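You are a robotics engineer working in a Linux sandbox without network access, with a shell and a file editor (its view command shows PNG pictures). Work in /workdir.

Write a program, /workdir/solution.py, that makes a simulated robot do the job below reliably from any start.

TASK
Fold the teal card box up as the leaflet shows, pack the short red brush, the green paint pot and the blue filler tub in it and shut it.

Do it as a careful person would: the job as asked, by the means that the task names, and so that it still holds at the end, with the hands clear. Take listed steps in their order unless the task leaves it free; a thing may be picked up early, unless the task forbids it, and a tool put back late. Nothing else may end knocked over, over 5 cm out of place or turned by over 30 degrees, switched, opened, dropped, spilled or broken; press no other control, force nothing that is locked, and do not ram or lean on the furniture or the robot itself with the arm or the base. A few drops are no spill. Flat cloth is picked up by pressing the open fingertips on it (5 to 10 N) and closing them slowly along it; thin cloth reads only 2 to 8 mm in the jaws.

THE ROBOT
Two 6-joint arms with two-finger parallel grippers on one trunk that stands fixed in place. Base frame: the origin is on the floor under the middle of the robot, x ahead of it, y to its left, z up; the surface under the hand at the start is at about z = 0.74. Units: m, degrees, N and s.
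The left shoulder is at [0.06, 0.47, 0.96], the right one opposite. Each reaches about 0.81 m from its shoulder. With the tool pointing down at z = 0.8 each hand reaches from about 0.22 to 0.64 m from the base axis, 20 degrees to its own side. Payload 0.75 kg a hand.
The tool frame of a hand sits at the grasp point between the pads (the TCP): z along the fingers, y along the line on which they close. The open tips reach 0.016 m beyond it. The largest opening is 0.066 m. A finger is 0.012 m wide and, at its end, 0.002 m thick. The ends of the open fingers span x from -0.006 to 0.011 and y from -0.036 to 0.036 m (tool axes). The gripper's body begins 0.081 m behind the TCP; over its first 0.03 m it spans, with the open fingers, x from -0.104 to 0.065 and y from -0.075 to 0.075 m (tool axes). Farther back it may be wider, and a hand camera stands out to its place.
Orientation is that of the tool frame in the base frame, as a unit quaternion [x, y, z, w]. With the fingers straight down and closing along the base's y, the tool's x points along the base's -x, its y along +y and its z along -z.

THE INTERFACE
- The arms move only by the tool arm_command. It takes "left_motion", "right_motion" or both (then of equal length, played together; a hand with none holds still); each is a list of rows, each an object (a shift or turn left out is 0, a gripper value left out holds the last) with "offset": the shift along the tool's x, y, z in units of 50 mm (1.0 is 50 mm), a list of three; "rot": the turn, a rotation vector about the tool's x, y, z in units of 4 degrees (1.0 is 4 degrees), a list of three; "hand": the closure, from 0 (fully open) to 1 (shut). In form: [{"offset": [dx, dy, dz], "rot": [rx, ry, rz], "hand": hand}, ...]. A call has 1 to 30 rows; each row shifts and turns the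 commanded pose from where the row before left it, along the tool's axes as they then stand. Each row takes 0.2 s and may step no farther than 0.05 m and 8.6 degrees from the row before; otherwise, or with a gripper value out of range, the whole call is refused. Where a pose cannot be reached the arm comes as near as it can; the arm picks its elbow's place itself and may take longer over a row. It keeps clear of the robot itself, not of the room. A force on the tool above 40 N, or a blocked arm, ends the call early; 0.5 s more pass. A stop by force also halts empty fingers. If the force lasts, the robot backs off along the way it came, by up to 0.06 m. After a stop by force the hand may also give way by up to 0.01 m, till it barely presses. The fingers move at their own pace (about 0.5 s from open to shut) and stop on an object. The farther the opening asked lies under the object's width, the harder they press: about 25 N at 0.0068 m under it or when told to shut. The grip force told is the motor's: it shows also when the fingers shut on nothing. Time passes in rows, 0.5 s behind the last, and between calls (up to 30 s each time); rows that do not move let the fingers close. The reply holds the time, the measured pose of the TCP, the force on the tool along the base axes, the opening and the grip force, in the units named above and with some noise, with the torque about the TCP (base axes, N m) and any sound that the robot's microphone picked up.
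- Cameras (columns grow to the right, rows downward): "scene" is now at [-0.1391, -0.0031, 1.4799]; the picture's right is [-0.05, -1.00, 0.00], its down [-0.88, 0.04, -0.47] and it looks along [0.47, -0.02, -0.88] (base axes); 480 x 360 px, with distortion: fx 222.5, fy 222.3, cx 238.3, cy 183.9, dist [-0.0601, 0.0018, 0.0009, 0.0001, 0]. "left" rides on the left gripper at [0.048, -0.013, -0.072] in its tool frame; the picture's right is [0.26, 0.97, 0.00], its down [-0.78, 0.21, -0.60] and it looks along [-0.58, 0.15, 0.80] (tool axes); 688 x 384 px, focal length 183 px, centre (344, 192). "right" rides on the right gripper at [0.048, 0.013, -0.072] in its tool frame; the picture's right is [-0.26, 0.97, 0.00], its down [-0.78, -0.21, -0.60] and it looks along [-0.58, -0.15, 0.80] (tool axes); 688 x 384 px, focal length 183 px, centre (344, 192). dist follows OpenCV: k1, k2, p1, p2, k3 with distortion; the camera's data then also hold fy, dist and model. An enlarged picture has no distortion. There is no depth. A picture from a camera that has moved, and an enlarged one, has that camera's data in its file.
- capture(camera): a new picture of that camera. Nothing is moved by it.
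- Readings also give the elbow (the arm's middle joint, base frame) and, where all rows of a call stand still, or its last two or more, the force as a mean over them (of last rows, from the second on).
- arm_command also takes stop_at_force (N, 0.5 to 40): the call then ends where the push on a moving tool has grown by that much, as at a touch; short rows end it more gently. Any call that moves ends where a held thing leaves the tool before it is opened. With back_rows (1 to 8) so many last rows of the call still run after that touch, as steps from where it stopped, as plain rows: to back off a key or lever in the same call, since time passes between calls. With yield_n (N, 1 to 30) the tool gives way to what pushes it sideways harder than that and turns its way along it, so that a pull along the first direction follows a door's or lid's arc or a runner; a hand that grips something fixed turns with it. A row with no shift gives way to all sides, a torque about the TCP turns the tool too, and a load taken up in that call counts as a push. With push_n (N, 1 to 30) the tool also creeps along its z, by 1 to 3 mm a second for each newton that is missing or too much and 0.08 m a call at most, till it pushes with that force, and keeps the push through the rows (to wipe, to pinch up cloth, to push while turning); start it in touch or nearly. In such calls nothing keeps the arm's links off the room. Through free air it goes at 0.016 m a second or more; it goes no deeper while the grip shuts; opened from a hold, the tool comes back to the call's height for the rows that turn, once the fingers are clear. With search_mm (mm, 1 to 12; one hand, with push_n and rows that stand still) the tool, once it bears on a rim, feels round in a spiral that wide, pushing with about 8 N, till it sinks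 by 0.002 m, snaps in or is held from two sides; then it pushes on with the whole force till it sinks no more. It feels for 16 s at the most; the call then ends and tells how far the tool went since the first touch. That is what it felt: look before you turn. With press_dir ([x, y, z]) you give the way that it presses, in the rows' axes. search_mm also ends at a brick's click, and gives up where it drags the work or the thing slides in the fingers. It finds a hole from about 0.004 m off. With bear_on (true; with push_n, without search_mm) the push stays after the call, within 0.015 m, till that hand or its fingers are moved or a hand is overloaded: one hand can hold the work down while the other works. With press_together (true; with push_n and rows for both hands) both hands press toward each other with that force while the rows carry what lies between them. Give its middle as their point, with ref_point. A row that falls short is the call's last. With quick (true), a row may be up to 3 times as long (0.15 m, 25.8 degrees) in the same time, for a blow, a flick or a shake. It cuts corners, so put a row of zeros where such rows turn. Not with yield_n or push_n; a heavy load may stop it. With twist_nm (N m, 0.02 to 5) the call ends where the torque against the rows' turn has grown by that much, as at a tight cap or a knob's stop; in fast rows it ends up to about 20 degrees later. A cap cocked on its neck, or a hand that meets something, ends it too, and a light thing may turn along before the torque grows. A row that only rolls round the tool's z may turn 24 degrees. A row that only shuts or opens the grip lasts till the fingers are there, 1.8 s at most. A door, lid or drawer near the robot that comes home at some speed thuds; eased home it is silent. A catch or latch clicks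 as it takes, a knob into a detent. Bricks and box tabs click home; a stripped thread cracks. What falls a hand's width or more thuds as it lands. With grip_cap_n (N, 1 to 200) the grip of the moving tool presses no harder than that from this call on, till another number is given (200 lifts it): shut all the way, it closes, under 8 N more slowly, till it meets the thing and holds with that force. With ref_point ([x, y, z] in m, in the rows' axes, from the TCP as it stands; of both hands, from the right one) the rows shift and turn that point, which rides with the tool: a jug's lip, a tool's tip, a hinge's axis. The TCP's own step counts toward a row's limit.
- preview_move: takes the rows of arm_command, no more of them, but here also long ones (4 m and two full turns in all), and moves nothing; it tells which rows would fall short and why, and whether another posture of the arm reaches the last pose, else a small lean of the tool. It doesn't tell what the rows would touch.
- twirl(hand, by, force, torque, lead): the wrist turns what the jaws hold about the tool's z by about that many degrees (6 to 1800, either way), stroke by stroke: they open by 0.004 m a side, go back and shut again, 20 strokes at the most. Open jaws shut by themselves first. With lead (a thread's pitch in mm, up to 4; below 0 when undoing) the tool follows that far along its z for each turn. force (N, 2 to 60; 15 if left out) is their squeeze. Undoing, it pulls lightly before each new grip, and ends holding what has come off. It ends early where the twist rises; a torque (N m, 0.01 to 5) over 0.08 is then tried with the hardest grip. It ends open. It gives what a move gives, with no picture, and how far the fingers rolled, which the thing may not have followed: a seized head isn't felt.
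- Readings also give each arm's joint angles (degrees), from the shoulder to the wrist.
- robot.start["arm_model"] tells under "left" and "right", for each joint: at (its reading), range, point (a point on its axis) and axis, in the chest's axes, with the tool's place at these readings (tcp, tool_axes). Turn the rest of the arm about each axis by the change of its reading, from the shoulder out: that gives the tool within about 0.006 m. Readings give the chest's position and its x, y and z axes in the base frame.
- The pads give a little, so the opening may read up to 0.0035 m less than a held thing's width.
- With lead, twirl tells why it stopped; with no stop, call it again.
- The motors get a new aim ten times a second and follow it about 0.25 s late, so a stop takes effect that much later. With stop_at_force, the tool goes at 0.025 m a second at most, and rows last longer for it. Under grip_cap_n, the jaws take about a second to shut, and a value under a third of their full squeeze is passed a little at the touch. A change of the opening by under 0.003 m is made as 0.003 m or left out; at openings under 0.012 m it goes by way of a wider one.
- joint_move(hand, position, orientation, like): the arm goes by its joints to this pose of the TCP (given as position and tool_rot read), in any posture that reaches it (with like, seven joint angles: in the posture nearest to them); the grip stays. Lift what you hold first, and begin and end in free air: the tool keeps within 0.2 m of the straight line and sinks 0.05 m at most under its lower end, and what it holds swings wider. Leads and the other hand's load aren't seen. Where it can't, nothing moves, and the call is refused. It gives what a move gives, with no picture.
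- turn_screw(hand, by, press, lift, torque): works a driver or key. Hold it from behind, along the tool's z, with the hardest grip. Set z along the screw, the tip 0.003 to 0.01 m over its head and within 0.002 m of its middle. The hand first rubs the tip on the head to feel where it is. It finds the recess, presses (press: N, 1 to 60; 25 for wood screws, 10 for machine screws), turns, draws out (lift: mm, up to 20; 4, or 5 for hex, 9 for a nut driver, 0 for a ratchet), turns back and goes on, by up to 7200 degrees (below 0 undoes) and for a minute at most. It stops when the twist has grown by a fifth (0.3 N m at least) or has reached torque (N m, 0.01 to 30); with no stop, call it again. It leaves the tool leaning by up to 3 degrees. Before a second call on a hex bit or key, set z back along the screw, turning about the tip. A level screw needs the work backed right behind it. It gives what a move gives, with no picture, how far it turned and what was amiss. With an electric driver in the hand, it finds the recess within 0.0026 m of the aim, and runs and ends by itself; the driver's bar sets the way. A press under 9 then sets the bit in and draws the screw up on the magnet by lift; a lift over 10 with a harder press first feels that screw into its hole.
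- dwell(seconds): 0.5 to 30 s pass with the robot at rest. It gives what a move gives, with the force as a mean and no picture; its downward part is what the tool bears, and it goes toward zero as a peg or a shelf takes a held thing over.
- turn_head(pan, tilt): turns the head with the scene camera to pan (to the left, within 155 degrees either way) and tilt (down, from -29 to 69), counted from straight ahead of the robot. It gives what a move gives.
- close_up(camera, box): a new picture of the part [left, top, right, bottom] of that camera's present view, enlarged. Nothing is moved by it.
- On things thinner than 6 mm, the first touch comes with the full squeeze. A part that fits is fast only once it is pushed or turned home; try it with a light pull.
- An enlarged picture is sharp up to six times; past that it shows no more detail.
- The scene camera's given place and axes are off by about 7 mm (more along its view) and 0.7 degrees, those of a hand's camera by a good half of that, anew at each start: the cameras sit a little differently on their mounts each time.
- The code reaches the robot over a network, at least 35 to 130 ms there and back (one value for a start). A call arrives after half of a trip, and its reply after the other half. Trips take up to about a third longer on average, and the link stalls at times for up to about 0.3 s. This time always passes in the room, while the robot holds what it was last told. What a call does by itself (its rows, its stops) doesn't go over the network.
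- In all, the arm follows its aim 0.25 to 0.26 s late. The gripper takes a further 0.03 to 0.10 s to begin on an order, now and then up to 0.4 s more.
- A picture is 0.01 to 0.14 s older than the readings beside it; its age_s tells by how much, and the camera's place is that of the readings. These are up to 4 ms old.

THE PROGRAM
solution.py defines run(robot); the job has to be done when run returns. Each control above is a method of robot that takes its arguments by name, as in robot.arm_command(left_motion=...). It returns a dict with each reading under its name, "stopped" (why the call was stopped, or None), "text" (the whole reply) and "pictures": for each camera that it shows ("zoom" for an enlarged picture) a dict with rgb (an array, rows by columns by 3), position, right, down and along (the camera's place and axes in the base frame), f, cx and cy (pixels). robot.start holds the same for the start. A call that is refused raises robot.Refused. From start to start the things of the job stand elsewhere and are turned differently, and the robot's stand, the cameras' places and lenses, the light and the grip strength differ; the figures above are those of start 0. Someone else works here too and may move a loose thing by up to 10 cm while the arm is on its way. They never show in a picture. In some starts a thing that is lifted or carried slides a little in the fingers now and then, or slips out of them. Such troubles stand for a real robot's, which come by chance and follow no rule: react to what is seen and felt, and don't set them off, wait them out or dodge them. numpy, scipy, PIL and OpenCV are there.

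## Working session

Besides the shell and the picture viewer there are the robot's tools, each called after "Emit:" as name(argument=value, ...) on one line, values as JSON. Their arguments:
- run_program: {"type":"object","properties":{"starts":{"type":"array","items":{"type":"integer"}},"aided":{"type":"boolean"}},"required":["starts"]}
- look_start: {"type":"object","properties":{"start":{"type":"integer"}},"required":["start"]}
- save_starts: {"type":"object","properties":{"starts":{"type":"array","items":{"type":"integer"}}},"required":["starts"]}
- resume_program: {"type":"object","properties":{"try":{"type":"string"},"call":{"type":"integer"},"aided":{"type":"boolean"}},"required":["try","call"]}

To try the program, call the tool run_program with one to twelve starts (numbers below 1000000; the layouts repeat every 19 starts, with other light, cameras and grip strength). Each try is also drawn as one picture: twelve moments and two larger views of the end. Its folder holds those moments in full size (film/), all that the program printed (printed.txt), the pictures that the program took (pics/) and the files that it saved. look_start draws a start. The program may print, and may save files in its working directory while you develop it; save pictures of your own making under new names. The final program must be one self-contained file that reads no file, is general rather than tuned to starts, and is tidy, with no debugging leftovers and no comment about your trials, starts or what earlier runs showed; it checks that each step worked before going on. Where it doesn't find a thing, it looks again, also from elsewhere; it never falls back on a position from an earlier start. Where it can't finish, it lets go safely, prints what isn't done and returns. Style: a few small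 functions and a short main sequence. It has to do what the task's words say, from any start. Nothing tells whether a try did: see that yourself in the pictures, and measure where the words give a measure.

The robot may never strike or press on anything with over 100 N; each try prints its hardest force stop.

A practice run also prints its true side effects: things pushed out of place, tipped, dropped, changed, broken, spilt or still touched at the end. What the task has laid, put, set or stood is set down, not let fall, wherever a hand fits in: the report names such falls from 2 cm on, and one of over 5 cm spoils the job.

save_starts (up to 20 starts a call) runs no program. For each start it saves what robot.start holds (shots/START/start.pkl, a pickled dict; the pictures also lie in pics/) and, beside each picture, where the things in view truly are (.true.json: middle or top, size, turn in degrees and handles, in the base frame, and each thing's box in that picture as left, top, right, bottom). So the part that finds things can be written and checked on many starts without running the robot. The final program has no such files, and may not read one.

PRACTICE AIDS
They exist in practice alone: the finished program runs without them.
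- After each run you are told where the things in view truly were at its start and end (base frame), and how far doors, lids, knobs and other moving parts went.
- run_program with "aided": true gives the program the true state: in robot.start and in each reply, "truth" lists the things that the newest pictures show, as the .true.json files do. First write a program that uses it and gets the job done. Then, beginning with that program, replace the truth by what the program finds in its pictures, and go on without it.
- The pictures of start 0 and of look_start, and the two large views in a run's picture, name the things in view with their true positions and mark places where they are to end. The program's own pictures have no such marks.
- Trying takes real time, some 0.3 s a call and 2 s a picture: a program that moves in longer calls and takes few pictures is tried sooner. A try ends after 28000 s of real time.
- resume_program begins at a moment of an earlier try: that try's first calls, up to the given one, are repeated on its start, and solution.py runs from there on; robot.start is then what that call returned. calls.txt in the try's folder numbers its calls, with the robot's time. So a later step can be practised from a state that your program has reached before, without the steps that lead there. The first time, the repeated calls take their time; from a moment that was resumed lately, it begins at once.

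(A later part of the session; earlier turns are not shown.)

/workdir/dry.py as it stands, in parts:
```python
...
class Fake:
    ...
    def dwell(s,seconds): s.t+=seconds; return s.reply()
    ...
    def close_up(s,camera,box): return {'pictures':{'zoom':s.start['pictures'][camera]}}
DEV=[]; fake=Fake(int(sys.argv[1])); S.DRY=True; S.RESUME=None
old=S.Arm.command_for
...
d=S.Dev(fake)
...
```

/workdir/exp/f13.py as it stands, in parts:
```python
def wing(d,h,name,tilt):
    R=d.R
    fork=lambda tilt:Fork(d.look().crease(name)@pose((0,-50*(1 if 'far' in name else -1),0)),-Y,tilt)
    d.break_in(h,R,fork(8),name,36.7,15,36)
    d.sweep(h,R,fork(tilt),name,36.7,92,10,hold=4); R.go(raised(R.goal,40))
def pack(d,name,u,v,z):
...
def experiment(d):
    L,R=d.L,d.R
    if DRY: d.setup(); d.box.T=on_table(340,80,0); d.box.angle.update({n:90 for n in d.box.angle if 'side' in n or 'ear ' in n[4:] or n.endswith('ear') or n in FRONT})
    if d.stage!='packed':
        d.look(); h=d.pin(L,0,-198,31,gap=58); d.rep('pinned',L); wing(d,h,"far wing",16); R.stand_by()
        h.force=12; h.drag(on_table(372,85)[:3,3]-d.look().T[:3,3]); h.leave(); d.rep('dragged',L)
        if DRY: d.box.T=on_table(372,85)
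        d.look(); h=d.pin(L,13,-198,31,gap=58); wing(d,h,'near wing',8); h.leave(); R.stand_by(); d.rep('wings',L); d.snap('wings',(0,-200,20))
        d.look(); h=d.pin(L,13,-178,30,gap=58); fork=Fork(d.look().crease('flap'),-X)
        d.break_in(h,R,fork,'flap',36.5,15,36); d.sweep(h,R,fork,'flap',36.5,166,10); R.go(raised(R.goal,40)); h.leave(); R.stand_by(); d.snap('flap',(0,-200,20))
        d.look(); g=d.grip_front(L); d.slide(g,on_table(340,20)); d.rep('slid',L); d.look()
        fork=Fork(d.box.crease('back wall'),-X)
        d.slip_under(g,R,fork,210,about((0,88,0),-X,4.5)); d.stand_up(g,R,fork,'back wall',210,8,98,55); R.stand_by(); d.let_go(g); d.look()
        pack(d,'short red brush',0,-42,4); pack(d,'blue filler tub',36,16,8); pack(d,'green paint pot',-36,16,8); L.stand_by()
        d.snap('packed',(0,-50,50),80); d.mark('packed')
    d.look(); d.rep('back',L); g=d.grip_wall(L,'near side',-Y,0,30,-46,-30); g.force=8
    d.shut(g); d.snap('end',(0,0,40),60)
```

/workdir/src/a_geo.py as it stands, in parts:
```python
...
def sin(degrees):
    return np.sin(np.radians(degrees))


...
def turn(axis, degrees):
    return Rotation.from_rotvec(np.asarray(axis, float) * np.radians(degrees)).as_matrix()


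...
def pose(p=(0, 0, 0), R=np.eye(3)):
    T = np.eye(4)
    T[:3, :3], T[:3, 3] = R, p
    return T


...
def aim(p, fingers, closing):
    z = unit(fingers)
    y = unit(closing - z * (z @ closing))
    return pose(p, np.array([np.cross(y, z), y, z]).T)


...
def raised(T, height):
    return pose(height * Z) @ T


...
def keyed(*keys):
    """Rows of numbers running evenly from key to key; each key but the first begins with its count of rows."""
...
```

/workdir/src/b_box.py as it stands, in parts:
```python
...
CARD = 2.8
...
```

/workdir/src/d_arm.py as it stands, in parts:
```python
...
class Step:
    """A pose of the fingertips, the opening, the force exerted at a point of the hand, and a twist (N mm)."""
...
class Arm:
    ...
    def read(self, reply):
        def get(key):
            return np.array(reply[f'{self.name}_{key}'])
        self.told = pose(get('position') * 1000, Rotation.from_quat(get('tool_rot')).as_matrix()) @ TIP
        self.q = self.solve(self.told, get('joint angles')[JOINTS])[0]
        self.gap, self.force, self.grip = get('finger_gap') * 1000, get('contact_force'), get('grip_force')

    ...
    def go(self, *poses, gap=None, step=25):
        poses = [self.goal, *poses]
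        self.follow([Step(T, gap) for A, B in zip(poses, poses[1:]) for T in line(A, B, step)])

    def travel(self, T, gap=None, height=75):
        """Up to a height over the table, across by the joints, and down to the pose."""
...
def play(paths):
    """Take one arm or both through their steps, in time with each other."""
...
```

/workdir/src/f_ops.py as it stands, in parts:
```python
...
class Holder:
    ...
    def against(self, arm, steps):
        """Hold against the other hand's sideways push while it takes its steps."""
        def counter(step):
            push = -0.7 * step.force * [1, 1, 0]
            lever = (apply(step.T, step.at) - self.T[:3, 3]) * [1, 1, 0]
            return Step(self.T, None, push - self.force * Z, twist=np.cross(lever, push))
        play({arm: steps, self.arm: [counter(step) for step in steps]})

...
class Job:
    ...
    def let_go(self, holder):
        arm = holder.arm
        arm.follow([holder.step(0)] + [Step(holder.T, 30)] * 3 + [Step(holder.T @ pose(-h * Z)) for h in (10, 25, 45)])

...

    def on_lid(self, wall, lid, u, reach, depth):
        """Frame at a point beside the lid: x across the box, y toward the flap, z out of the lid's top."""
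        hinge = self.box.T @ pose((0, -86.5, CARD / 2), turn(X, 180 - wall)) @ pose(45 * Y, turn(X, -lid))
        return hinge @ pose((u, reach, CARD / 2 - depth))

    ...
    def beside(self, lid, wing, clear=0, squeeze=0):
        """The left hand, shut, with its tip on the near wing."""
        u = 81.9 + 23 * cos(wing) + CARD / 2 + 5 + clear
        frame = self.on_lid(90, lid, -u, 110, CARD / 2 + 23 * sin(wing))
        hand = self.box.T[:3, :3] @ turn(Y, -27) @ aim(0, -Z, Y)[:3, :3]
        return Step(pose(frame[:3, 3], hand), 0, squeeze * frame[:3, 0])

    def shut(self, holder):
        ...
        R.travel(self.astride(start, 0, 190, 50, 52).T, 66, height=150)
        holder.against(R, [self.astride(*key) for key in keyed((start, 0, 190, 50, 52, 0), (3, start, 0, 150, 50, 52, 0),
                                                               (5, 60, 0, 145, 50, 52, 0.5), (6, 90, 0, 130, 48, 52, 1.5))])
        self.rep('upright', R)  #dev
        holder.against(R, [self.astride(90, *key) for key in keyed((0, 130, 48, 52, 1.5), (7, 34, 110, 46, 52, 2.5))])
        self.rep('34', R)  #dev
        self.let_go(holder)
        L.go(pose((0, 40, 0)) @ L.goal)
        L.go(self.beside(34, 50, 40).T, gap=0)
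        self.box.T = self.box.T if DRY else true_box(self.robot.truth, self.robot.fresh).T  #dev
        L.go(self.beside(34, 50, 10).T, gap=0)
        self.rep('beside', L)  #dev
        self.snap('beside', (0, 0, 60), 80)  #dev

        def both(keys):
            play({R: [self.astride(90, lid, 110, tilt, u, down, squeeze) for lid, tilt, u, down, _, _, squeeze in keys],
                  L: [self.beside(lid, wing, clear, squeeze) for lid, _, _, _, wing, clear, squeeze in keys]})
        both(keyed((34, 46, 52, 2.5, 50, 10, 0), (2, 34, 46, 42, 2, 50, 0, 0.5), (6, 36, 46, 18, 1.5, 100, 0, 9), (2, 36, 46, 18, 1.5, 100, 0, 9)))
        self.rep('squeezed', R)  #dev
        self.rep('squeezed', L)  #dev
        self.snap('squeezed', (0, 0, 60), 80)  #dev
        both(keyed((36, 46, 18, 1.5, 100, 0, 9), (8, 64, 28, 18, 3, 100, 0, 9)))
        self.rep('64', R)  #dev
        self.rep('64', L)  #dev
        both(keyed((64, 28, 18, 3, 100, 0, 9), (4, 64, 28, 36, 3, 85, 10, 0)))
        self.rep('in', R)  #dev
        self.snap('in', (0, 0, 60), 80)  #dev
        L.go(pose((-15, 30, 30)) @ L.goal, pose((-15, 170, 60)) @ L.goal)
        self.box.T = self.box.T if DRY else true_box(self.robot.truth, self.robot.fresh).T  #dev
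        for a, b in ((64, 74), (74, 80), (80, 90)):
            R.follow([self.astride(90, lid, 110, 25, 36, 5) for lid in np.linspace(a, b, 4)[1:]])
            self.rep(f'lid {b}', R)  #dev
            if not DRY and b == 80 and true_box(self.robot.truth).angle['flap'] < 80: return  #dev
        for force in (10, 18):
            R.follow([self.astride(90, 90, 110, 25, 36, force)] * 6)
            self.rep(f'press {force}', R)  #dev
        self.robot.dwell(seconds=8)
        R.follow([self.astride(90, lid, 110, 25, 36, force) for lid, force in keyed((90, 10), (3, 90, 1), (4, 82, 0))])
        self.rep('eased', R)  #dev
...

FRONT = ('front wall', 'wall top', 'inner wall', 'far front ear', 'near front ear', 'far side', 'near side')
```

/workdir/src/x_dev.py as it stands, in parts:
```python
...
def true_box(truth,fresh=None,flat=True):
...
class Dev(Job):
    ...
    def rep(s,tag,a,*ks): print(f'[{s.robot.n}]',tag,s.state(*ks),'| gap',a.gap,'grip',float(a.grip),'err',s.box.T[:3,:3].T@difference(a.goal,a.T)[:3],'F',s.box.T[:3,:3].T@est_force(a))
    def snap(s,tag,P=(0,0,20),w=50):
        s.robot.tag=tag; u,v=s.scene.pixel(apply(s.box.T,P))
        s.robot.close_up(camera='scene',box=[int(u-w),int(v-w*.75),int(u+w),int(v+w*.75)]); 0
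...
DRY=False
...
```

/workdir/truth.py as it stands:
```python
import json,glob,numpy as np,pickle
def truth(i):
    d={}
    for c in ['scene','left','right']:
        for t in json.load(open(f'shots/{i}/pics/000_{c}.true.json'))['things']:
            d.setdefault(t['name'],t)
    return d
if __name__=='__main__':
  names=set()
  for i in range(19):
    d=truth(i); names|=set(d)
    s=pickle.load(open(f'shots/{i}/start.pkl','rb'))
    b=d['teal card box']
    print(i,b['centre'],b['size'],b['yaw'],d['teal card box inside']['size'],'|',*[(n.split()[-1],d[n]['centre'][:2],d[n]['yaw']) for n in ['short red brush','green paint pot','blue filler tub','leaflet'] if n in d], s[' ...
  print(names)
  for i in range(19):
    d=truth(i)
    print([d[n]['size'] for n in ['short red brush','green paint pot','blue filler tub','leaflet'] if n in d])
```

```bash
cd /workdir && sed -i 's/(8, 64, 28, 18, 3, 100, 0, 9)/(8, 64, 38, 18, 3, 100, 0, 9)/; s/keyed((64, 28, 18, 3, 100, 0, 9), (4, 64, 28, 36/keyed((64, 38, 18, 3, 100, 0, 9), (4, 64, 38, 36/; s/110, 25, 36/110, 38, 36/g' src/f_ops.py && sed -i "s/on_table(340,20)/on_table(345,10)/" exp/f13.py && for g in "'near side',-Y,0,30,-46,-30" "'near side',-Y,0,30,-46,-18" "'far side',-Y,0,30,46,-30"; do sed -i "s/g=d.grip_wall(L,.*); g.force=8/g=d.grip_wall(L,$g); g.force=8/" exp/f13.py; ./mk f13 && ./dry.py 0 | sed -n '/mark packed/,$p' | cut -c1-150; done;  ./dry.py 0 | sed -n '1,/mark packed/p' | cut -c1-150
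```

```text
== mark packed t 266.5
  !! left grip_wall:537 platform=10 J5=19 q [ 57.  27. 118.  59.  19.  93.]
  !! right travel:375/shut:717 maxx=59 q [ 5. 35. 97. 50. 79. 62.]
  !! left shut:718 platform=10 J5=19 maxx=59 q [ 57.  27. 118.  59.  19.  93.]
  !! left shut:721 platform=10 body-box=9far wing J5=19 q [ 57.  27. 118.  59.  19.  93.]
  !! left let_go:548/shut:723 platform=10 J5=19 q [ 55.  18. 121.  50.  22. 101.]
  !! left both:732/shut:734 body-box=9far wing q [ 77.  31.  85. -30.  61.  91.]
  !! right shut:747 body-box=7far wing q [ 42.  60.  50.  45.  68. 108.]
  !! right shut:747 body-box=1far wing q [ 42.  62.  49.  46.  67. 107.]
  !! right shut:751 body-box=1far wing q [ 42.  62.  49.  46.  67. 107.]
  !! right shut:751 body-box=1far wing q [ 42.  62.  49.  46.  67. 107.]
  !! right shut:754 body-box=1far wing q [ 42.  60.  50.  45.  68. 108.]
  !! right go:365/shut:756 reach=24 q [ 42.  55.  48.  44.  73. 113.]
 time 351
== mark packed t 266.5
  !! right travel:375/shut:717 maxx=59 q [ 5. 35. 97. 50. 79. 62.]
  !! left shut:718 maxx=59 q [ 60.  28. 109.  19.  28. 134.]
  !! left shut:721 body-box=9far wing q [ 60.  28. 109.  19.  28. 134.]
  !! left both:732/shut:734 body-box=9far wing q [ 77.  31.  85. -30.  61.  91.]
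  !! right shut:747 body-box=7far wing q [ 42.  60.  50.  45.  68. 108.]
  !! right shut:747 body-box=1far wing q [ 42.  62.  49.  46.  67. 107.]
  !! right shut:751 body-box=1far wing q [ 42.  62.  49.  46.  67. 107.]
  !! right shut:751 body-box=1far wing q [ 42.  62.  49.  46.  67. 107.]
  !! right shut:754 body-box=1far wing q [ 42.  60.  50.  45.  68. 108.]
  !! right go:365/shut:756 reach=24 q [ 42.  55.  48.  44.  73. 113.]
 time 350
== mark packed t 266.5
  !! right travel:375/shut:717 maxx=59 q [ 5. 35. 97. 50. 79. 62.]
  !! left shut:718 maxx=59 q [ 39.  42.  86.  39.  38. 101.]
  !! left shut:721 body-box=9far wing q [ 39.  42.  86.  39.  38. 101.]
  !! left both:732/shut:734 body-box=9far wing q [ 77.  31.  85. -30.  61.  91.]
  !! right shut:747 body-box=7far wing q [ 42.  60.  50.  45.  68. 108.]
  !! right shut:747 body-box=1far wing q [ 42.  62.  49.  46.  67. 107.]
  !! right shut:751 body-box=1far wing q [ 42.  62.  49.  46.  67. 107.]
  !! right shut:751 body-box=1far wing q [ 42.  62.  49.  46.  67. 107.]
  !! right shut:754 body-box=1far wing q [ 42.  60.  50.  45.  68. 108.]
  !! right go:365/shut:756 reach=24 q [ 42.  55.  48.  44.  73. 113.]
 time 352
  !! right travel:375/setup:835 J5=20 q [ 47.  18. 117.  42.  20.  60.]
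  !! right travel:375/setup:835 J5=20 q [48. 44. 68. 18. 83. 23.]
[0. 0. 0. 0. 0. 0. 0. 0. 0. 0. 0. 0.]
[0. 0. 0. 0. 0. 0. 0. 0. 0. 0. 0. 0.]
  !! right travel:375/break_in:558/wing:857 hands=26 q [ 33.  39.  87.  13.  58. -64.]
  !! right break_in:559/wing:857 hands=29 q [ 33.  42.  87.  14.  55. -65.]
  !! left break_in:560/wing:857 hands=28 q [ 60.  58.  58.  25.  39. -46.]
  !! left break_in:564/wing:857 hands=28 q [ 60.  58.  58.  25.  39. -46.]
  !! left break_in:567/wing:857 hands=29 q [ 60.  58.  58.  25.  39. -46.]
  !! left sweep:591/wing:858 maxx=54 q [ 60.  58.  58.  25.  39. -46.]
  !! right go:365/wing:858 maxx=54 q [ 27.  40.  80.  25.  72. -70.]
  !! left get_under:574/sweep:579/wing:858 platform=12 q [ 56.  64.  48.  24.  45. -48.]
  !! left sweep:583/wing:858 hands=29 J5=19 q [ 56.  64.  48.  24.  45. -48.]
  !! left sweep:586/wing:858 J5=19 q [ 56.  64.  48.  24.  45. -48.]
  !! left sweep:591/wing:858 platform=1 J5=18 q [ 56.  64.  48.  24.  45. -48.]
  !! right go:365/wing:858 platform=12 q [ 61.  12. 131. -34.  24.  -1.]
  !! left __init__:504/pin:531 body-box=10near back ear q [ 55.  60.  55.  25.  43. -51.]
  !! left break_in:560 body-box=10near back ear q [ 55.  60.  55.  25.  43. -51.]
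  !! left break_in:564 hands=29 body-box=10near back ear q [ 55.  60.  55.  25.  43. -51.]
  !! left break_in:567 hands=29 body-box=10near back ear q [ 55.  60.  55.  25.  43. -51.]
  !! left get_under:574/sweep:579 body-box=10near back ear q [ 55.  60.  55.  25.  43. -51.]
  !! left sweep:583 hands=19 body-box=10near back ear q [ 55.  60.  55.  25.  43. -51.]
  !! left sweep:586 hands=23 body-box=10near back ear q [ 55.  60.  55.  25.  43. -51.]
  !! left sweep:591 hands=23 body-box=10near back ear q [ 55.  60.  55.  25.  43. -51.]
  !! left leave:523 body-box=10near back ear q [ 55.  57.  55.  24.  45. -49.]
  !! left travel:375/pack:863 reach=20 q [60. 61. 46.  0. 74. 60.]
  !! left go:365/pack:863 reach=23 q [60. 61. 46.  0. 73. 60.]
  !! left pack:863 reach=23 q [60. 61. 46.  0. 73. 60.]
  !! left go:365/pack:863 reach=19 q [60. 57. 43.  0. 80. 60.]
(array([380., 311.]), -38.0)
  !! left travel:375/pack:862 reach=19 q [25. 36. 86.  0. 58. 25.]
  !! left go:365/pack:862 maxx=2 q [25. 41. 87.  0. 52. 25.]
  !! left pack:862 maxx=2 q [25. 41. 87.  0. 52. 25.]
  !! left travel:375/pack:863 maxx=2 q [54. 53. 61.  0. 67. 54.]
(array([491., 271.]), 42.0)
(array([413., 160.]), 0.0)
== mark packed t 266.5
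```

```bash
cd /workdir && python3 - <<'E'
s=open('src/f_ops.py').read()
s=s.replace("""        L.go(self.beside(34, 50, 40).T, gap=0)
""","""        L.go(pose((0, 110, 0)) @ self.beside(34, 50, 30).T, self.beside(34, 50, 30).T, gap=0)
""")
open('src/f_ops.py','w').write(s)
E
sed -i "s/36.7,92,10,hold=4/36.7,92,10,14,hold=4/" exp/f13.py; ./mk f13 && ./dry.py 0 | grep -E "platform|left go|Trouble" | cut -c1-150; ./mk f13 033 backears
```

```text
  !! left get_under:574/sweep:579/wing:858 platform=12 q [ 56.  64.  48.  24.  45. -48.]
  !! left sweep:591/wing:858 platform=8 J5=19 q [ 56.  64.  48.  24.  45. -48.]
  !! left go:365/pack:863 reach=23 q [60. 61. 46.  0. 73. 60.]
  !! left go:365/pack:863 reach=19 q [60. 57. 43.  0. 80. 60.]
  !! left go:365/pack:862 maxx=2 q [25. 41. 87.  0. 52. 25.]
033_start0 call 181
```

Emit:
resume_program(try="033_start0", call=181, aided=true)

```text
start 0: the program ran to its end; ended at 740 s after 126 calls; force stops 0; side effects: none; picture: runs/039_start0/film.png
truly, at the start (base frame, m): teal card box middle [0.324, -0.05, 0.741], turned -160.0 degrees; short red brush middle [0.38, 0.311, 0.748], turned -38.0 degrees; teal card box inside top [0.325, -0.051, 0.743], turned -160.0 degrees; green paint pot middle [0.413, 0.16, 0.757], turned 0.0 degrees; blue filler tub middle [0.491, 0.271, 0.754], turned 42.0 degrees; teal card box left front ear middle [0.388, 0.093, 0.742], turned to -0.0 degrees (shut 90.0, open 0.0); teal card box inner wall middle [0.269, 0.101, 0.742], turned to -0.0 degrees (shut 90.0, open 0.0); teal card box wall top middle [0.278, 0.077, 0.742], turned to -0.0 degrees (shut 90.0, open 0.0); teal card box right side middle [0.222, -0.087, 0.741], turned to 0.0 degrees (shut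 90.0, open 0.0); leaflet middle [0.644, 0.089, 0.873], turned -90.0 degrees; teal card box front wall middle [0.287, 0.053, 0.742], turned to 0.0 degrees (shut 90.0, open 0.0); teal card box back wall middle [0.362, -0.152, 0.741], turned to 0.0 degrees (shut 90.0, open 0.0); teal card box right front ear middle [0.183, 0.018, 0.742], turned to 0.0 degrees (shut 90.0, open 0.0); teal card box right back ear middle [0.259, -0.189, 0.741], turned to 0.0 degrees (shut 90.0, open 0.0); teal card box left side middle [0.427, -0.012, 0.741], turned to 0.0 degrees (shut 90.0, open 0.0); teal card box left back ear middle [0.464, -0.114, 0.742], turned to 0.0 degrees (shut 90.0, open 0.0)
truly, at the end (base frame, m): teal card box middle [0.336, 0.035, 0.741], turned 173.0 degrees; short red brush middle [0.329, -0.008, 0.751], turned -8.0 degrees; teal card box inside top [0.336, 0.034, 0.743], turned 173.0 degrees; green paint pot middle [0.302, 0.058, 0.76], turned -7.0 degrees; blue filler tub middle [0.376, 0.046, 0.757], turned 34.0 degrees; teal card box left lid wing middle [0.418, 0.021, 0.787], turned to 87.6 degrees (shut 90.0, open 0.0); teal card box lid middle [0.335, 0.026, 0.803], turned to 82.3 degrees (shut 90.0, open 0.0); teal card box left side middle [0.422, 0.024, 0.764], turned to 90.0 degrees (shut 90.0, open 0.0); teal card box lid flap middle [0.345, 0.104, 0.801], turned to 102.5 degrees (shut 90.0, open 0.0); teal card box wall top middle [0.347, 0.118, 0.787], turned to 80.9 degrees (shut 90.0, open 0.0); teal card box left back ear middle [0.386, -0.055, 0.764], turned to 89.3 degrees (shut 90.0, open 0.0); teal card box inner wall middle [0.347, 0.114, 0.765], turned to 98.1 degrees (shut 90.0, open 0.0); teal card box front wall middle [0.347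, 0.121, 0.764], turned to 89.4 degrees (shut 90.0, open 0.0); teal card box back wall middle [0.325, -0.052, 0.764], turned to 86.0 degrees (shut 90.0, open 0.0); teal card box right lid wing middle [0.237, 0.041, 0.805], turned to -4.9 degrees (shut 90.0, open 0.0); teal card box right side middle [0.25, 0.047, 0.764], turned to 89.0 degrees (shut 90.0, open 0.0)
truly, parts that move: teal card box left front ear turns from 90 (shut) to 0 (open) degrees: -0 at the start, -0 to -0 on the way, -0 at the end; teal card box inner wall turns from 90 (shut) to 0 (open) degrees: -0 at the start, -0 to 100.1 on the way, 98.1 at the end; teal card box wall top turns from 90 (shut) to 0 (open) degrees: -0 at the start, -0 to 80.9 on the way, 80.9 at the end; teal card box right side turns from 90 (shut) to 0 (open) degrees: 0 at the start, 0 to 90 on the way, 89 at the end; teal card box front wall turns from 90 (shut) to 0 (open) degrees: 0 at the start, 0 to 90.5 on the way, 89.4 at the end; teal card box back wall turns from 90 (shut) to 0 (open) degrees: 0 at the start, -1.5 to 90.7 on the way, 86 at the end; teal card box right front ear turns from 90 (shut) to 0 (open) degrees: 0 at the start, 0 to 0 on the way, 0 at the end; teal card box right back ear turns from 90 (shut) to 0 (open) degrees: 0 at the start, 0 to 102.3 on the way, 90.2 at the end
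```

```bash
cd /workdir && ./o | sed 's/F=[0-9]*?* T=[0-9]*?* I=[0-9]*?* //; s/fS=90?* fF=90?* fB=[0-9]*?* //; s/nS=90?* nF=90?* nB=[0-9]*?* //' | cut -c1-170; ./v last 3 0.6 packed beside squeezed in later end
```

```text
[183] pinned box [339.4  79.5   0.3] [ 0.1 -0.1 -0.4] | gap 58.3 grip 0.1 err [-0.  -1.2  1.3] F [ -1.3   3.  -19.7]
[186] touch box [339.4  79.5   0.3] [ 0.1 -0.1 -0.4] fW=0 | gap 65.3 grip 7.4 err [-2.4  1.1  0.5] F [-15.8  -1.6   0.9]
[187] up box [340.6  79.1   0.3] [ 0.1  0.  -0.9] fW=7 | gap 62.3 grip 0.1 err [-33.1  14.5  -4.8] F [ 2.5  1.9 -1.4]
[188] off box [340.5  79.    0.2] [ 0.   0.1 -0.9] fW=7 | gap 62.3 grip 0.0 err [ 0.1 -1.8  1.1] F [ 2.2  2.3 -4.6]
[190] under box [340.6  79.    0.2] [ 0.1  0.  -0.9] fW=8 | gap 60.8 grip 4.0 err [1.8 0.2 0.9] F [-9.3 -2.3  3.9]
[191] top 83 box [340.7  78.8   0.2] [ 0.1  0.  -0.9] fW=83 | gap 24.8 grip 2.4 err [4.  0.1 3.1] F [-5.5  1.7 -4.7]
[192] top 101 box [340.6  78.9   0.2] [ 0.1  0.1 -0.9] fW=102 | gap 24.8 grip 2.3 err [-1.   0.2  2.4] F [-6.4 -0.8  0.3]
[194] held box [340.6  78.8   0.2] [ 0.1  0.1 -0.9] fW=106 | gap 24.8 grip 2.3 err [-1.   0.2  2.4] F [-6.4 -0.8  0.3]
[195] rest box [340.6  78.8   0.2] [ 0.1  0.1 -0.9] fW=59 | gap 23.9 grip 0.0 err [ 0.7 -0.9  0.9] F [ 0.8  1.2 -1.7]
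[199] dragged box [365.7  84.6   0.3] [ 0.1  0.  -0.1] fW=59 | gap 58.3 grip 0.0 err [ 2.1  1.8 -1.5] F [-2.7  4.1  4.7]
[204] touch box [365.8  84.1   0.2] [0.1 0.1 0. ] nW=1 | gap 64.8 grip 6.7 err [ 1.4 -0.5  0.2] F [18.8  5.4 -8.7]
[205] up box [360.5  85.1   0.1] [ 0.1 -0.   2. ] nW=27 | gap 64.3 grip 5.5 err [ 2.6 -3.4 -3.2] F [12.4  3.6 -4.3]
[206] off box [360.5  85.1   0.2] [0.1 0.  2. ] nW=8 | gap 62.1 grip 0.1 err [ 0.4 -0.3 -0. ] F [ 1.6  3.1 -4.1]
[208] under box [360.5  85.1   0.2] [0.1 0.  2. ] nW=8 | gap 60.8 grip 4.3 err [-2.  -0.5  0.6] F [ 10.7   5.2 -10.2]
[209] top 91 box [360.2  86.2   0.3] [0.1 0.  3. ] nW=82 | gap 25.4 grip 2.4 err [0.2 1.6 2.7] F [ 6.9  1.  -6.3]
[210] top 91 box [360.2  86.2   0.3] [0.1 0.  3. ] nW=82 | gap 25.4 grip 2.9 err [-0.4  1.6  2.7] F [ 6.8  0.7 -6.2]
[212] held box [360.1  86.1   0.3] [0.1 0.  3. ] nW=83 | gap 25.4 grip 2.9 err [-0.4  1.6  2.7] F [ 6.8  0.7 -6.2]
[213] rest box [360.   86.1   0.3] [0.1 0.  3. ] nW=47 | gap 24.5 grip 0.1 err [-0.8  0.6  2.3] F [ 4.8  3.6 -6.2]
[216] wings box [360.1  85.6   0.3] [0.1 0.  3.1] fW=59 nW=47 | gap 58.3 grip 0.1 err [ 3.1  2.3 -1.2] F [-4.   7.2  5. ]
[222] touch box [360.3  85.    0.2] [0.1 0.1 3.1] FL=2 | gap 65.5 grip 10.5 err [-1.5  2.3  0.8] F [  7.8  19.  -17.2]
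[223] up box [360.3  85.1   0.2] [0.1 0.1 3.2] FL=38 | gap 64.1 grip 6.4 err [-1.2  2.6  2.4] F [  5.5  15.3 -20.3]
[224] off box [360.3  85.1   0.2] [ 0.1 -0.   3.2] FL=15 | gap 61.9 grip 0.2 err [-2.2 -0.4  1.7] F [ 1.6  1.3 -0.1]
[226] under box [360.3  85.1   0.3] [0.1 0.  3.2] FL=14 | gap 60.5 grip 3.7 err [-1.6 -0.9  1.3] F [  8.3  11.7 -17.8]
[227] top 164 box [360.3  85.1   0.3] [0.1 0.  3.2] FL=166 | gap 22.7 grip 0.1 err [-0.4  2.1  1.4] F [ 1.   1.6 -5.7]
[228] top 168 box [360.3  85.1   0.3] [0.1 0.  3.2] FL=170 | gap 22.7 grip 0.1 err [-1.7  1.6 -0.1] F [ 2.1  2.1 -7.4]
[230] held box [360.3  85.1   0.3] [0.1 0.  3.2] FL=171 | gap 22.7 grip 0.1 err [-1.7  1.6 -0.1] F [ 2.1  2.1 -7.4]
[231] rest box [360.3  85.1   0.2] [0.1 0.1 3.2] FL=103 | gap 23.2 grip 0.1 err [-2.1  0.8  2.6] F [ 6.7  4.8 -6.9]
[237] gripped box [360.8  83.4   0. ] [-0.1 -0.1  3.2] F=90 | gap 8.5 grip 25.0 err [ 2.2 -1.  -0.8] F [-1.7  1.3  1.5]
[238] slid box [345.4   9.4   0.9] [ 0.3 -0.   0.2] FL=103 fW=59? nW=47 | gap 8.5 grip 24.8 err [1.2 0.1 0.4] F [ 0.6 -1.8 -3.9]
[240] tipped box [344.8   8.9   6.7] [-4.6  0.  -0.1] B=9? FL=103 fW=59 nW=47 | gap 8.5 grip 25.2 err [ 0.9 -0.7 -1.4] F [-1.4  1.9  2.8]
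[243] under box [347.4  11.2   0.5] [ 0.2 -0.   0.3] B=2 L=2 FL=103 fW=59 nW=47 | gap 62.3 grip 0.0 err [2.  1.1 2. ] F [ 1.8  1.  -1. ]
[245] stand box [347.   11.2   0.5] [-0.5 -0.   0.5] B=15? L=13 FL=103 fW=59 nW=47 | gap 62.5 grip 0.7 err [0.2 1.1 1.9] F [-0.3  0.5  0.8]
[246] stand box [347.1  11.    1.5] [-1.2 -0.   0.5] B=40? L=14 FL=103 fW=59 nW=47 | gap 62.5 grip 0.0 err [-0.1  0.2  2.3] F [1.  1.5 1.3]
[247] stand box [347.1  10.8  -0.2] [-0.1 -0.1  0.6] B=90 L=11 FL=103 fW=59 nW=47 | gap 62.3 grip 0.0 err [-1.4  1.9  2.5] F [ 1.9  3.6 -2.1]
[249] held box [347.1  10.6   0.1] [-0.3  0.   0.5] B=90 L=11 FL=103 fW=59 nW=47 | gap 62.3 grip 0.0 err [-1.4  1.9  2.5] F [ 1.9  3.6 -2.1]
[250] rest box [347.   10.5  -0.1] [-0.2 -0.   0.5] B=41? FL=103 fW=59 nW=47 | gap 62.3 grip 0.1 err [-1.2  0.6  1.8] F [2.1 1.8 1.2]
[255] grip box [347.   10.4  -0.2] [-0.1 -0.2  0.5]  | gap 21.2 grip 24.8 err [ 3.   2.4 -1.7] F [-6.1  1.4 10.8]
(array([345., -33.]), 1.0)
[262] grip box [347.    8.5  -0.2] [-0.1 -0.   0.6]  | gap 48.8 grip 24.8 err [ 0.8  1.5 -2.4] F [-4.   1.3  6.4]
(array([384.,  25.]), 43.0)
[269] grip box [347.1   8.6  -0.2] [-0.1  0.   0.5]  | gap 40.9 grip 25.2 err [ 2.9 -0.2 -2. ] F [-4.3  4.1 11.6]
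(array([309.,  26.]), 0.0)
== MARK packed call 276 t 653.0
[276] back box [346.9   8.6  -0.2] [-0.1 -0.   0.6] B=40 FL=103 fW=59 nW=47 | gap 54.7 grip 0.0 err [ 1.3  1.3 -1.4] F [-4.5  2.3  7.4]
[278] gripped box [346.2   8.3  -0.2] [-0.1 -0.1  0.6] fS=90 | gap 2.0 grip 24.8 err [ 0.1 -0.6 -0.8] F [-4.7  6.   2.6]
[280] upright box [346.1   8.3  -0.1] [-0.1  0.   0.6] B=88 L=6 FL=103 fW=59 nW=47 | gap 66.1 grip 0.2 err [-3.4  4.1  2.8] F [-0.7 -1.1  1. ]
[281] 34 box [346.1   8.4  -0. ] [-0.   0.1  0.6] B=91 L=36 FL=103 fW=59 nW=47 | gap 66.1 grip 0.0 err [-3.   5.1  3.2] F [-0.4 -0.5  0.1]
[285] beside box [346.2   8.5  -0.1] [-0.   0.   0.7] B=91 L=36 FL=103 fW=59 nW=47 | gap 0.0 grip 19.5 err [ 0.9  2.3 -1.1] F [-2.1  4.5  3.9]
[287] squeezed box [350.4  17.1  -0.2] [-0.1 -0.  -3.3] B=90 L=38 FL=103 fW=114 nW=49 | gap 66.1 grip 0.2 err [-1.1  1.4  0.2] F [-12.2  -3.8   3.6]
[287] squeezed box [350.4  17.1  -0.2] [-0.1 -0.  -3.3] B=90 L=38 FL=103 fW=114 nW=49 | gap 0.0 grip 19.8 err [-2.7 -3.1  4.2] F [ 8.3  5.4 -4.9]
[289] 64 box [350.6  17.9   0.4] [-0.  -0.2 -2.8] B=91? L=64 FL=103 fW=116 nS=88 nF=90? nB=102 nW=22 | gap 66.1 grip 0.6 err [-0.2  0.3 -2.9] F [-10.2  -0.3  -1.5]
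[289] 64 box [350.6  17.9   0.4] [-0.  -0.2 -2.8] B=91? L=64 FL=103 fW=116 nS=88 nF=90? nB=102 nW=22 | gap 0.0 grip 20.1 err [ 2.  -6.6 11.9] F [ 7.6  5.2 -8.3]
[290] in box [343.2  20.6   0.1] [-0.1 -0.1 -4.9] B=91? L=66 FL=103 fW=88 nS=88 nF=90? nB=100 nW=18 | gap 66.1 grip 0.1 err [-4.  -1.2 -2.4] F [ 3.9  5.9 -4.5]
[293] lid 74 box [334.5  35.8  -0.3] [-0.1 -0.1 -7. ] B=91 L=72 FL=103 fW=88 nS=88? nF=90? nB=94 nW=11 | gap 65.9 grip 0.1 err [1.5 0.5 0.4] F [-2.  -3.1 -0.7]
[294] lid 80 box [334.4  35.7  -0.2] [-0.1  0.  -7. ] B=91 L=79 FL=103 fW=88 nS=88 nF=90? nB=93 nW=11? | gap 66.1 grip 0.1 err [ 1.2 -0.1  0.2] F [-1.9 -3.5 -0.6]
[295] lid 90 box [334.4  35.7  -0.2] [-0.1 -0.  -7. ] B=91 L=89 FL=103 fW=88 nS=89 nF=90? nB=93 nW=11? | gap 66.1 grip 0.1 err [ 1.  -0.7  2.7] F [-0.1  0.  -3.8]
[296] press 10 box [334.5  34.9  -0.2] [-0.1 -0.  -7.1] B=91 L=89 FL=102 fW=88 nS=89 nF=90? nB=93 nW=11? | gap 66.1 grip 0.0 err [ 1.6 -1.2  1.4] F [ 0.7  1.7 -8.4]
[297] press 18 box [335.2  32.9  -0.2] [-0.1  0.  -7.5] B=91 L=89 FL=102 fW=88 nS=89 nF=90? nB=93 nW=11? | gap 66.1 grip 0.1 err [ 2.4 -2.9  1.4] F [  1.4   3.3 -16.2]
[299] eased box [336.1  35.2  -0.2] [-0.1  0.  -7.5] B=90 L=85 FL=102 fW=88 nS=89 nF=90? nB=90 nW=11? | gap 66.1 grip 0.2 err [-1.1 -1.2  0.5] F [ 1.8  3.7 -1.5]
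[300] free box [336.1  35.3  -0.2] [-0.1 -0.  -7.5] B=90 L=83 FL=102 fW=88 nS=89 nF=90? nB=90? nW=-8 | gap 66.1 grip 0.1 err [-0.   0.7  1.1] F [ 1.7  3.6 -1.5]
[302] later box [336.1  35.2  -0.2] [-0.1 -0.  -7.5] B=86 L=82 FL=102 fW=88 nS=89 nF=90? nB=90? nW=-5 | gap 66.1 grip 0.1 err [-0.   0.7  1.1] F [ 1.7  3.6 -1.5]
[304] later box [336.1  35.2  -0.2] [-0.1 -0.  -7.5] B=86 L=82 FL=102 fW=88 nS=89 nF=90? nB=90? nW=-5 | gap 66.1 grip 0.1 err [-0.   0.7  1.1] F [ 1.7  3.6 -1.5]
[306] later box [336.1  35.2  -0.2] [-0.1 -0.  -7.5] B=86 L=82 FL=102 fW=88 nS=89 nF=90? nB=90? nW=-5 | gap 66.1 grip 0.1 err [-0.   0.7  1.1] F [ 1.7  3.6 -1.5]
runs/039_start0 9
```

View /workdir/pics/m.png

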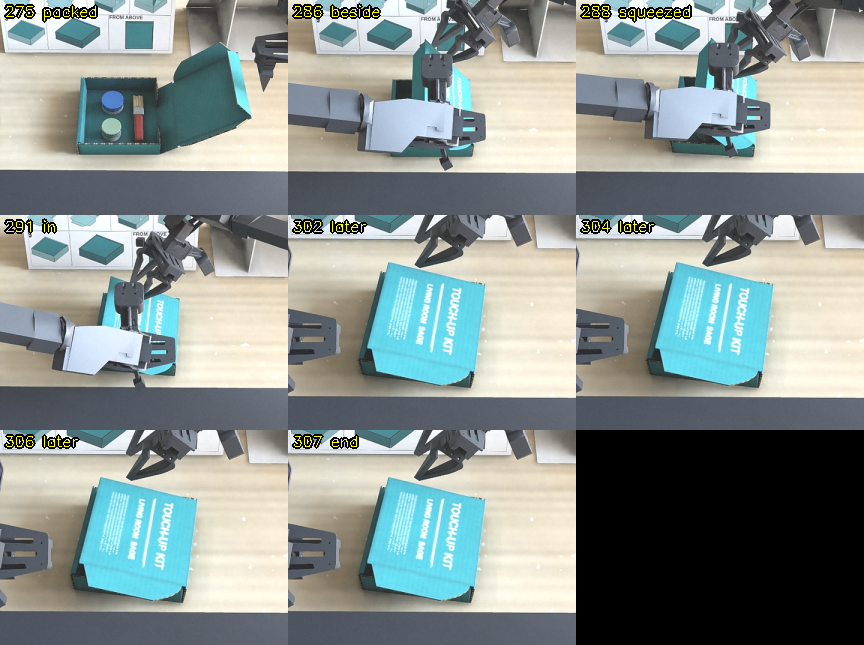

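```bash
cd /workdir && python3 - <<'E'
s=open('src/f_ops.py').read()
i=s.index("    def on_lid(self"); j=s.index("FRONT = ('front wall'")
new='''    def astride(self, arm, wall, lid, reach, u, down=0, squeeze=0):
        """One fingertip on the lid, u from its middle, and the other lower down beside the wing on that side."""
        out, tilt = -arm.side, (5 if arm.side > 0 else np.interp(wall + lid, (90, 155), (50, 38)))
        top = self.box.T @ pose((0, -86.5, CARD / 2), turn(X, 180 - wall)) @ pose(45 * Y, turn(X, -lid))
        slant = max(wall + lid + tilt - 180, -50)
        hand = pose((out * u, reach, CARD / 2 + 5 * abs(sin(slant))), turn(Y, out * 20) @ turn(X, slant)) @ aim(0, -Z, out * X)
        return Step(top @ hand @ pose(33 * Y), 66, top[:3, :3] @ (-out * squeeze, 0, -down), 33 * Y * np.sign(squeeze - 0.1))

    def shut(self, holder):
        L, R = self.L, self.R
        start = self.box.angle['back wall'] - 12
        first = self.astride(R, start, 0, 190, 52)
        R.travel(first.T, 66, height=150)
        holder.against(R, [self.astride(R, *key) for key in keyed((start, 0, 190, 52, 0), (3, start, 0, 150, 52, 0),
                                                                  (5, 60, 0, 145, 52, 0.5), (6, 90, 0, 130, 52, 1.5))])
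        self.rep('upright', R)  #dev
        holder.against(R, [self.astride(R, 90, *key) for key in keyed((0, 130, 52, 1.5), (7, 34, 110, 52, 2.5))])
        self.rep('34', R)  #dev
        self.let_go(holder)
        self.box.T = self.box.T if DRY else true_box(self.robot.truth, self.robot.fresh).T  #dev
        ready = self.astride(L, 90, 31, 110, 54).T
        L.go(pose((0, 40, 0)) @ L.goal, pose((0, 90, 90)) @ ready, gap=66)
        L.go(pose((0, -5, 75)) @ ready, ready)
        self.rep('beside', L)  #dev
        self.snap('beside', (0, 0, 60), 80)  #dev

        def both(*keys):
            play({arm: [self.astride(arm, 90, lid, 110, *rest) for lid, *rest in keyed(*keys)] for arm in (L, R)})
        both((34, 53, 1, 0), (2, 36, 44, 1, 0), (6, 36, 19, 1, 7), (2, 36, 19, 1, 7))
        self.rep('squeezed', R)  #dev
        self.rep('squeezed', L)  #dev
        self.snap('squeezed', (0, 0, 60), 80)  #dev
        both((36, 19, 1, 7), (8, 64, 19, 2, 7))
        self.rep('64', R)  #dev
        self.rep('64', L)  #dev
        both((64, 19, 2, 7), (4, 64, 36, 2, 0))
        self.rep('in', R)  #dev
        self.snap('in', (0, 0, 60), 80)  #dev
        self.box.T = self.box.T if DRY else true_box(self.robot.truth, self.robot.fresh).T  #dev
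        for a, b in ((64, 74), (74, 80), (80, 90)):
            both((a, 36, 3, 0), (3, b, 36, 3, 0))
            self.rep(f'lid {b}', R)  #dev
        both((90, 36, 3, 0), (3, 90, 36, 6, 0), (3, 90, 36, 6, 0))
        self.rep('press', R)  #dev
        self.robot.dwell(seconds=8)
        both((90, 36, 6, 0), (3, 90, 38, 0, 0), (4, 82, 42, 0, 0))
        self.rep('eased', R)  #dev
        for arm in (L, R):
            arm.go(raised(arm.goal, 60))
        self.rep('free', R)  #dev
        for _ in range(2):  #dev
            self.robot.dwell(seconds=15)  #dev
            self.snap('later', (0, 0, 40), 60)  #dev
            self.rep('later', R)  #dev


'''
open('src/f_ops.py','w').write(s[:i]+new+s[j:])
E
python3 - <<'E'
s=open('/workdir/dry.py').read()
s=s.replace("DEV=[]; fake","""_as=getattr(S.Job,'astride',None)
def astride(d,arm,wall,lid,*a):
    if d.box.angle['lid']<90 or True: d.box.angle.update({'back wall':max(wall,41),'lid':lid,'far wing':60,'near wing':60,'flap':100})
    return _as(d,arm,wall,lid,*a)
S.Job.astride=astride
DEV=[]; fake""")
open('/workdir/dry.py','w').write(s)
E
./mk f13 && ./dry.py 0 -v| sed -n '/mark packed/,$p' | cut -c1-170
```

```text
== mark packed t 267.3
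  !! left travel:375/grip_wall:536 hands=279 platform=113 table=116 body-box=87far side reach=117 J5=41 J46=69 maxx=93 q [ 39.  38.  86.  36.  41. 105.]
  !! left grip_wall:537 hands=284 platform=181 table=84 body-box=55far side reach=118 J5=38 J46=71 maxx=94 q [ 39.  42.  86.  39.  38. 101.]
  !! right travel:375/shut:708 hands=268 platform=110 table=-8 body-box=63lid reach=166 J5=21 J46=94 maxx=67 q [ -2.  52.  99.  81. 104.  11.]
  !! left shut:709 hands=107 platform=182 table=-28 body-box=46lid reach=101 J5=22 J46=74 maxx=67 q [ 39.  42.  86.  39.  38. 101.]
  !! left shut:712 hands=32 platform=182 table=84 body-box=16flap reach=50 J5=38 J46=74 maxx=84 q [ 39.  42.  86.  39.  38. 101.]
  !! left let_go:548/shut:714 hands=32 platform=182 table=84 body-box=16flap reach=119 J5=38 J46=73 maxx=94 q [ 37.  35.  90.  37.  41. 102.]
  !! left go:365/shut:717 hands=82 platform=95 table=123 body-box=46flap reach=102 J5=41 J46=29 maxx=94 q [ 70.  18.  81. -14.  83. 146.]
  !! left go:365/shut:718 hands=84 platform=46 table=194 body-box=53lid reach=25 J5=31 J46=26 maxx=303 q [ 73.  40.  62. -14.  81. 149.]
  !! right both:723/shut:724 hands=24 platform=44 table=135 body-box=43lid reach=49 J5=51 J46=25 maxx=83 q [39. 43. 71. 51. 66. 95.]
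  !! right both:723/shut:728 hands=22 platform=38 table=104 body-box=54lid reach=50 J5=52 J46=13 maxx=92 q [ 42.  51.  62.  47.  65. 109.]
  !! right both:723/shut:731 hands=45 platform=30 table=104 body-box=54lid reach=38 J5=58 J46=11 maxx=76 q [ 41.  54.  56.  46.  68. 111.]
  !! right both:723/shut:736 hands=62 platform=20 table=87 body-box=60lid reach=37 J5=58 J46=5 maxx=74 q [ 41.  56.  56.  47.  65. 113.]
  !! right both:723/shut:736 hands=61 platform=16 table=77 body-box=58back wall reach=39 J5=56 J46=2 maxx=75 q [ 42.  56.  57.  47.  63. 113.]
^^^^^^^^^^^^^^^^^^^^^^^^^^^^^^^^^^^^^^^^^^^^^^^^^^^^^^^^^^^^^^^^^^^^^^^^^^^^^^^^^^^^^^
  File "/workdir/solution.py", line 442, in play
    plan = [[(arm.command_for(step), step.gap) for arm, step in zip(arms, steps)] for steps in zip(*paths.values())]
              ~~~~~~~~~~~~~~~^^^^^^
  File "/workdir/./dry.py", line 69, in cf
    r=old(a,step); fake.steps.append((a,step.T,step.gap,a.aimed)); return r
  File "/workdir/solution.py", line 342, in command_for
    q = self.joints_for(step.T, self.aimed)
  File "/workdir/solution.py", line 305, in joints_for
    raise Trouble(f'the {self.name} hand cannot reach {T[:3, 3].round()}')
solution.Trouble: the left hand cannot reach [278.  34. 783.]

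 time 305
```

```bash
cd /workdir && python3 - <<'E'
s=open('src/f_ops.py').read()
i=s.index("        slant = max(wall"); j=s.index("    def shut(self")
new='''        slant, lean = turn(X, wall + lid + tilt - 180), turn(Y, out * 20)
        R = lean @ slant if arm.side > 0 else slant @ lean
        hand = pose((out * u, reach, CARD / 2 + 5 * abs(slant[1, 2])), R) @ aim(0, -Z, X) @ pose(out * 33 * Y)
        return Step(top @ hand, 66, top[:3, :3] @ (-out * squeeze, 0, -down), out * 33 * Y * np.sign(squeeze - 0.1))

'''
open('src/f_ops.py','w').write(s[:i]+new+s[j:])
E
./mk f13 && ./dry.py 0 -v| sed -n '/mark packed/,$p' | cut -c1-170
```

```text
== mark packed t 267.3
  !! left travel:375/grip_wall:536 hands=279 platform=113 table=116 body-box=87far side reach=117 J5=41 J46=69 maxx=93 q [ 39.  38.  86.  36.  41. 105.]
  !! left grip_wall:537 hands=284 platform=181 table=84 body-box=55far side reach=118 J5=38 J46=71 maxx=94 q [ 39.  42.  86.  39.  38. 101.]
  !! right travel:375/shut:709 hands=289 platform=129 table=92 body-box=82flap reach=152 J5=43 J46=109 maxx=59 q [ 5. 35. 97. 50. 79. 62.]
  !! left shut:710 hands=105 platform=182 table=72 body-box=45lid reach=90 J5=38 J46=74 maxx=59 q [ 39.  42.  86.  39.  38. 101.]
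  !! left shut:713 hands=35 platform=182 table=84 body-box=16flap reach=51 J5=38 J46=74 maxx=83 q [ 39.  42.  86.  39.  38. 101.]
  !! left let_go:548/shut:715 hands=35 platform=182 table=84 body-box=16flap reach=119 J5=38 J46=73 maxx=94 q [ 37.  35.  90.  37.  41. 102.]
kdir/solution.py", line 361, in follow
    play({self: steps})
    ~~~~^^^^^^^^^^^^^^^
  File "/workdir/solution.py", line 442, in play
    plan = [[(arm.command_for(step), step.gap) for arm, step in zip(arms, steps)] for steps in zip(*paths.values())]
              ~~~~~~~~~~~~~~~^^^^^^
  File "/workdir/./dry.py", line 69, in cf
    r=old(a,step); fake.steps.append((a,step.T,step.gap,a.aimed)); return r
  File "/workdir/solution.py", line 342, in command_for
    q = self.joints_for(step.T, self.aimed)
  File "/workdir/solution.py", line 305, in joints_for
    raise Trouble(f'the {self.name} hand cannot reach {T[:3, 3].round()}')
solution.Trouble: the left hand cannot reach [374. 104. 863.]

 time 287
```

```bash
cd /workdir && python3 - <<'E'
s=open('src/f_ops.py').read()
s=s.replace("""        L.go(pose((0, 40, 0)) @ L.goal, pose((0, 90, 90)) @ ready, gap=66)
        L.go(pose((0, -5, 75)) @ ready, ready)
""","""        L.go(pose((0, 90, 20)) @ L.goal)
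        L.travel(pose((0, 160, 70)) @ ready, 66, height=200)
        L.go(pose((0, -5, 70)) @ ready, ready)
""")
open('src/f_ops.py','w').write(s)
E
./mk f13 && ./dry.py 0 -v| sed -n '/mark packed/,$p' | cut -c1-170 | tail -16
```

```text
  !! left shut:713 hands=35 platform=182 table=84 body-box=16flap reach=51 J5=38 J46=74 maxx=83 q [ 39.  42.  86.  39.  38. 101.]
  !! left let_go:548/shut:715 hands=35 platform=182 table=84 body-box=16flap reach=119 J5=38 J46=73 maxx=94 q [ 37.  35.  90.  37.  41. 102.]
  !! left go:365/shut:718 hands=91 platform=181 table=128 body-box=48flap reach=144 J5=42 J46=77 maxx=94 q [ 27.  26. 103.  40.  44.  90.]
  !! left travel:375/shut:719 hands=141 platform=103 table=161 body-box=122flap reach=149 J5=46 J46=72 maxx=124 q [ 65.   6. 103. -13.  70. -37.]
  !! left go:365/shut:720 hands=86 platform=46 table=203 body-box=26lid reach=38 J5=37 J46=139 maxx=303 q [ 73.  38.  66. -12.  76. -31.]
  !! right both:725/shut:726 hands=24 platform=44 table=132 body-box=21lid reach=50 J5=51 J46=75 maxx=72 q [38. 43. 72. 52. 66. 98.]
  !! right both:725/shut:730 hands=22 platform=38 table=105 body-box=36lid reach=46 J5=52 J46=69 maxx=92 q [ 42.  52.  60.  46.  66. 106.]
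  !! right both:725/shut:733 hands=44 platform=30 table=105 body-box=36lid reach=33 J5=57 J46=67 maxx=75 q [ 41.  55.  53.  45.  69. 108.]
  !! right both:725/shut:738 hands=61 platform=20 table=89 body-box=49lid reach=29 J5=57 J46=67 maxx=75 q [ 42.  58.  51.  45.  69. 108.]
  !! right both:725/shut:738 hands=61 platform=16 table=78 body-box=54lid reach=27 J5=57 J46=67 maxx=75 q [ 42.  60.  50.  45.  68. 108.]
  !! right both:725/shut:738 hands=60 platform=7 table=60 body-box=45back wall reach=25 J5=56 J46=67 maxx=75 q [ 42.  62.  49.  46.  67. 107.]
  !! right both:725/shut:740 hands=60 platform=7 table=60 body-box=45back wall reach=25 J5=56 J46=68 maxx=75 q [ 42.  62.  49.  46.  67. 107.]
  !! right both:725/shut:743 hands=67 platform=7 table=60 body-box=41lid reach=22 J5=56 J46=66 maxx=69 q [ 41.  62.  47.  45.  69. 109.]
  !! left go:365/shut:746 hands=76 platform=19 table=128 body-box=76lid reach=117 J5=59 J46=151 maxx=294 q [ 73.  31.  85. -23.  64.  -9.]
  !! right go:365/shut:746 hands=73 platform=206 table=94 body-box=73back wall reach=19 J5=52 J46=61 maxx=69 q [ 41.  56.  45.  43.  74. 114.]
 time 359
```

```bash
cd /workdir && ./mk f13 039 packed
```

```text
039_start0 call 276
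```

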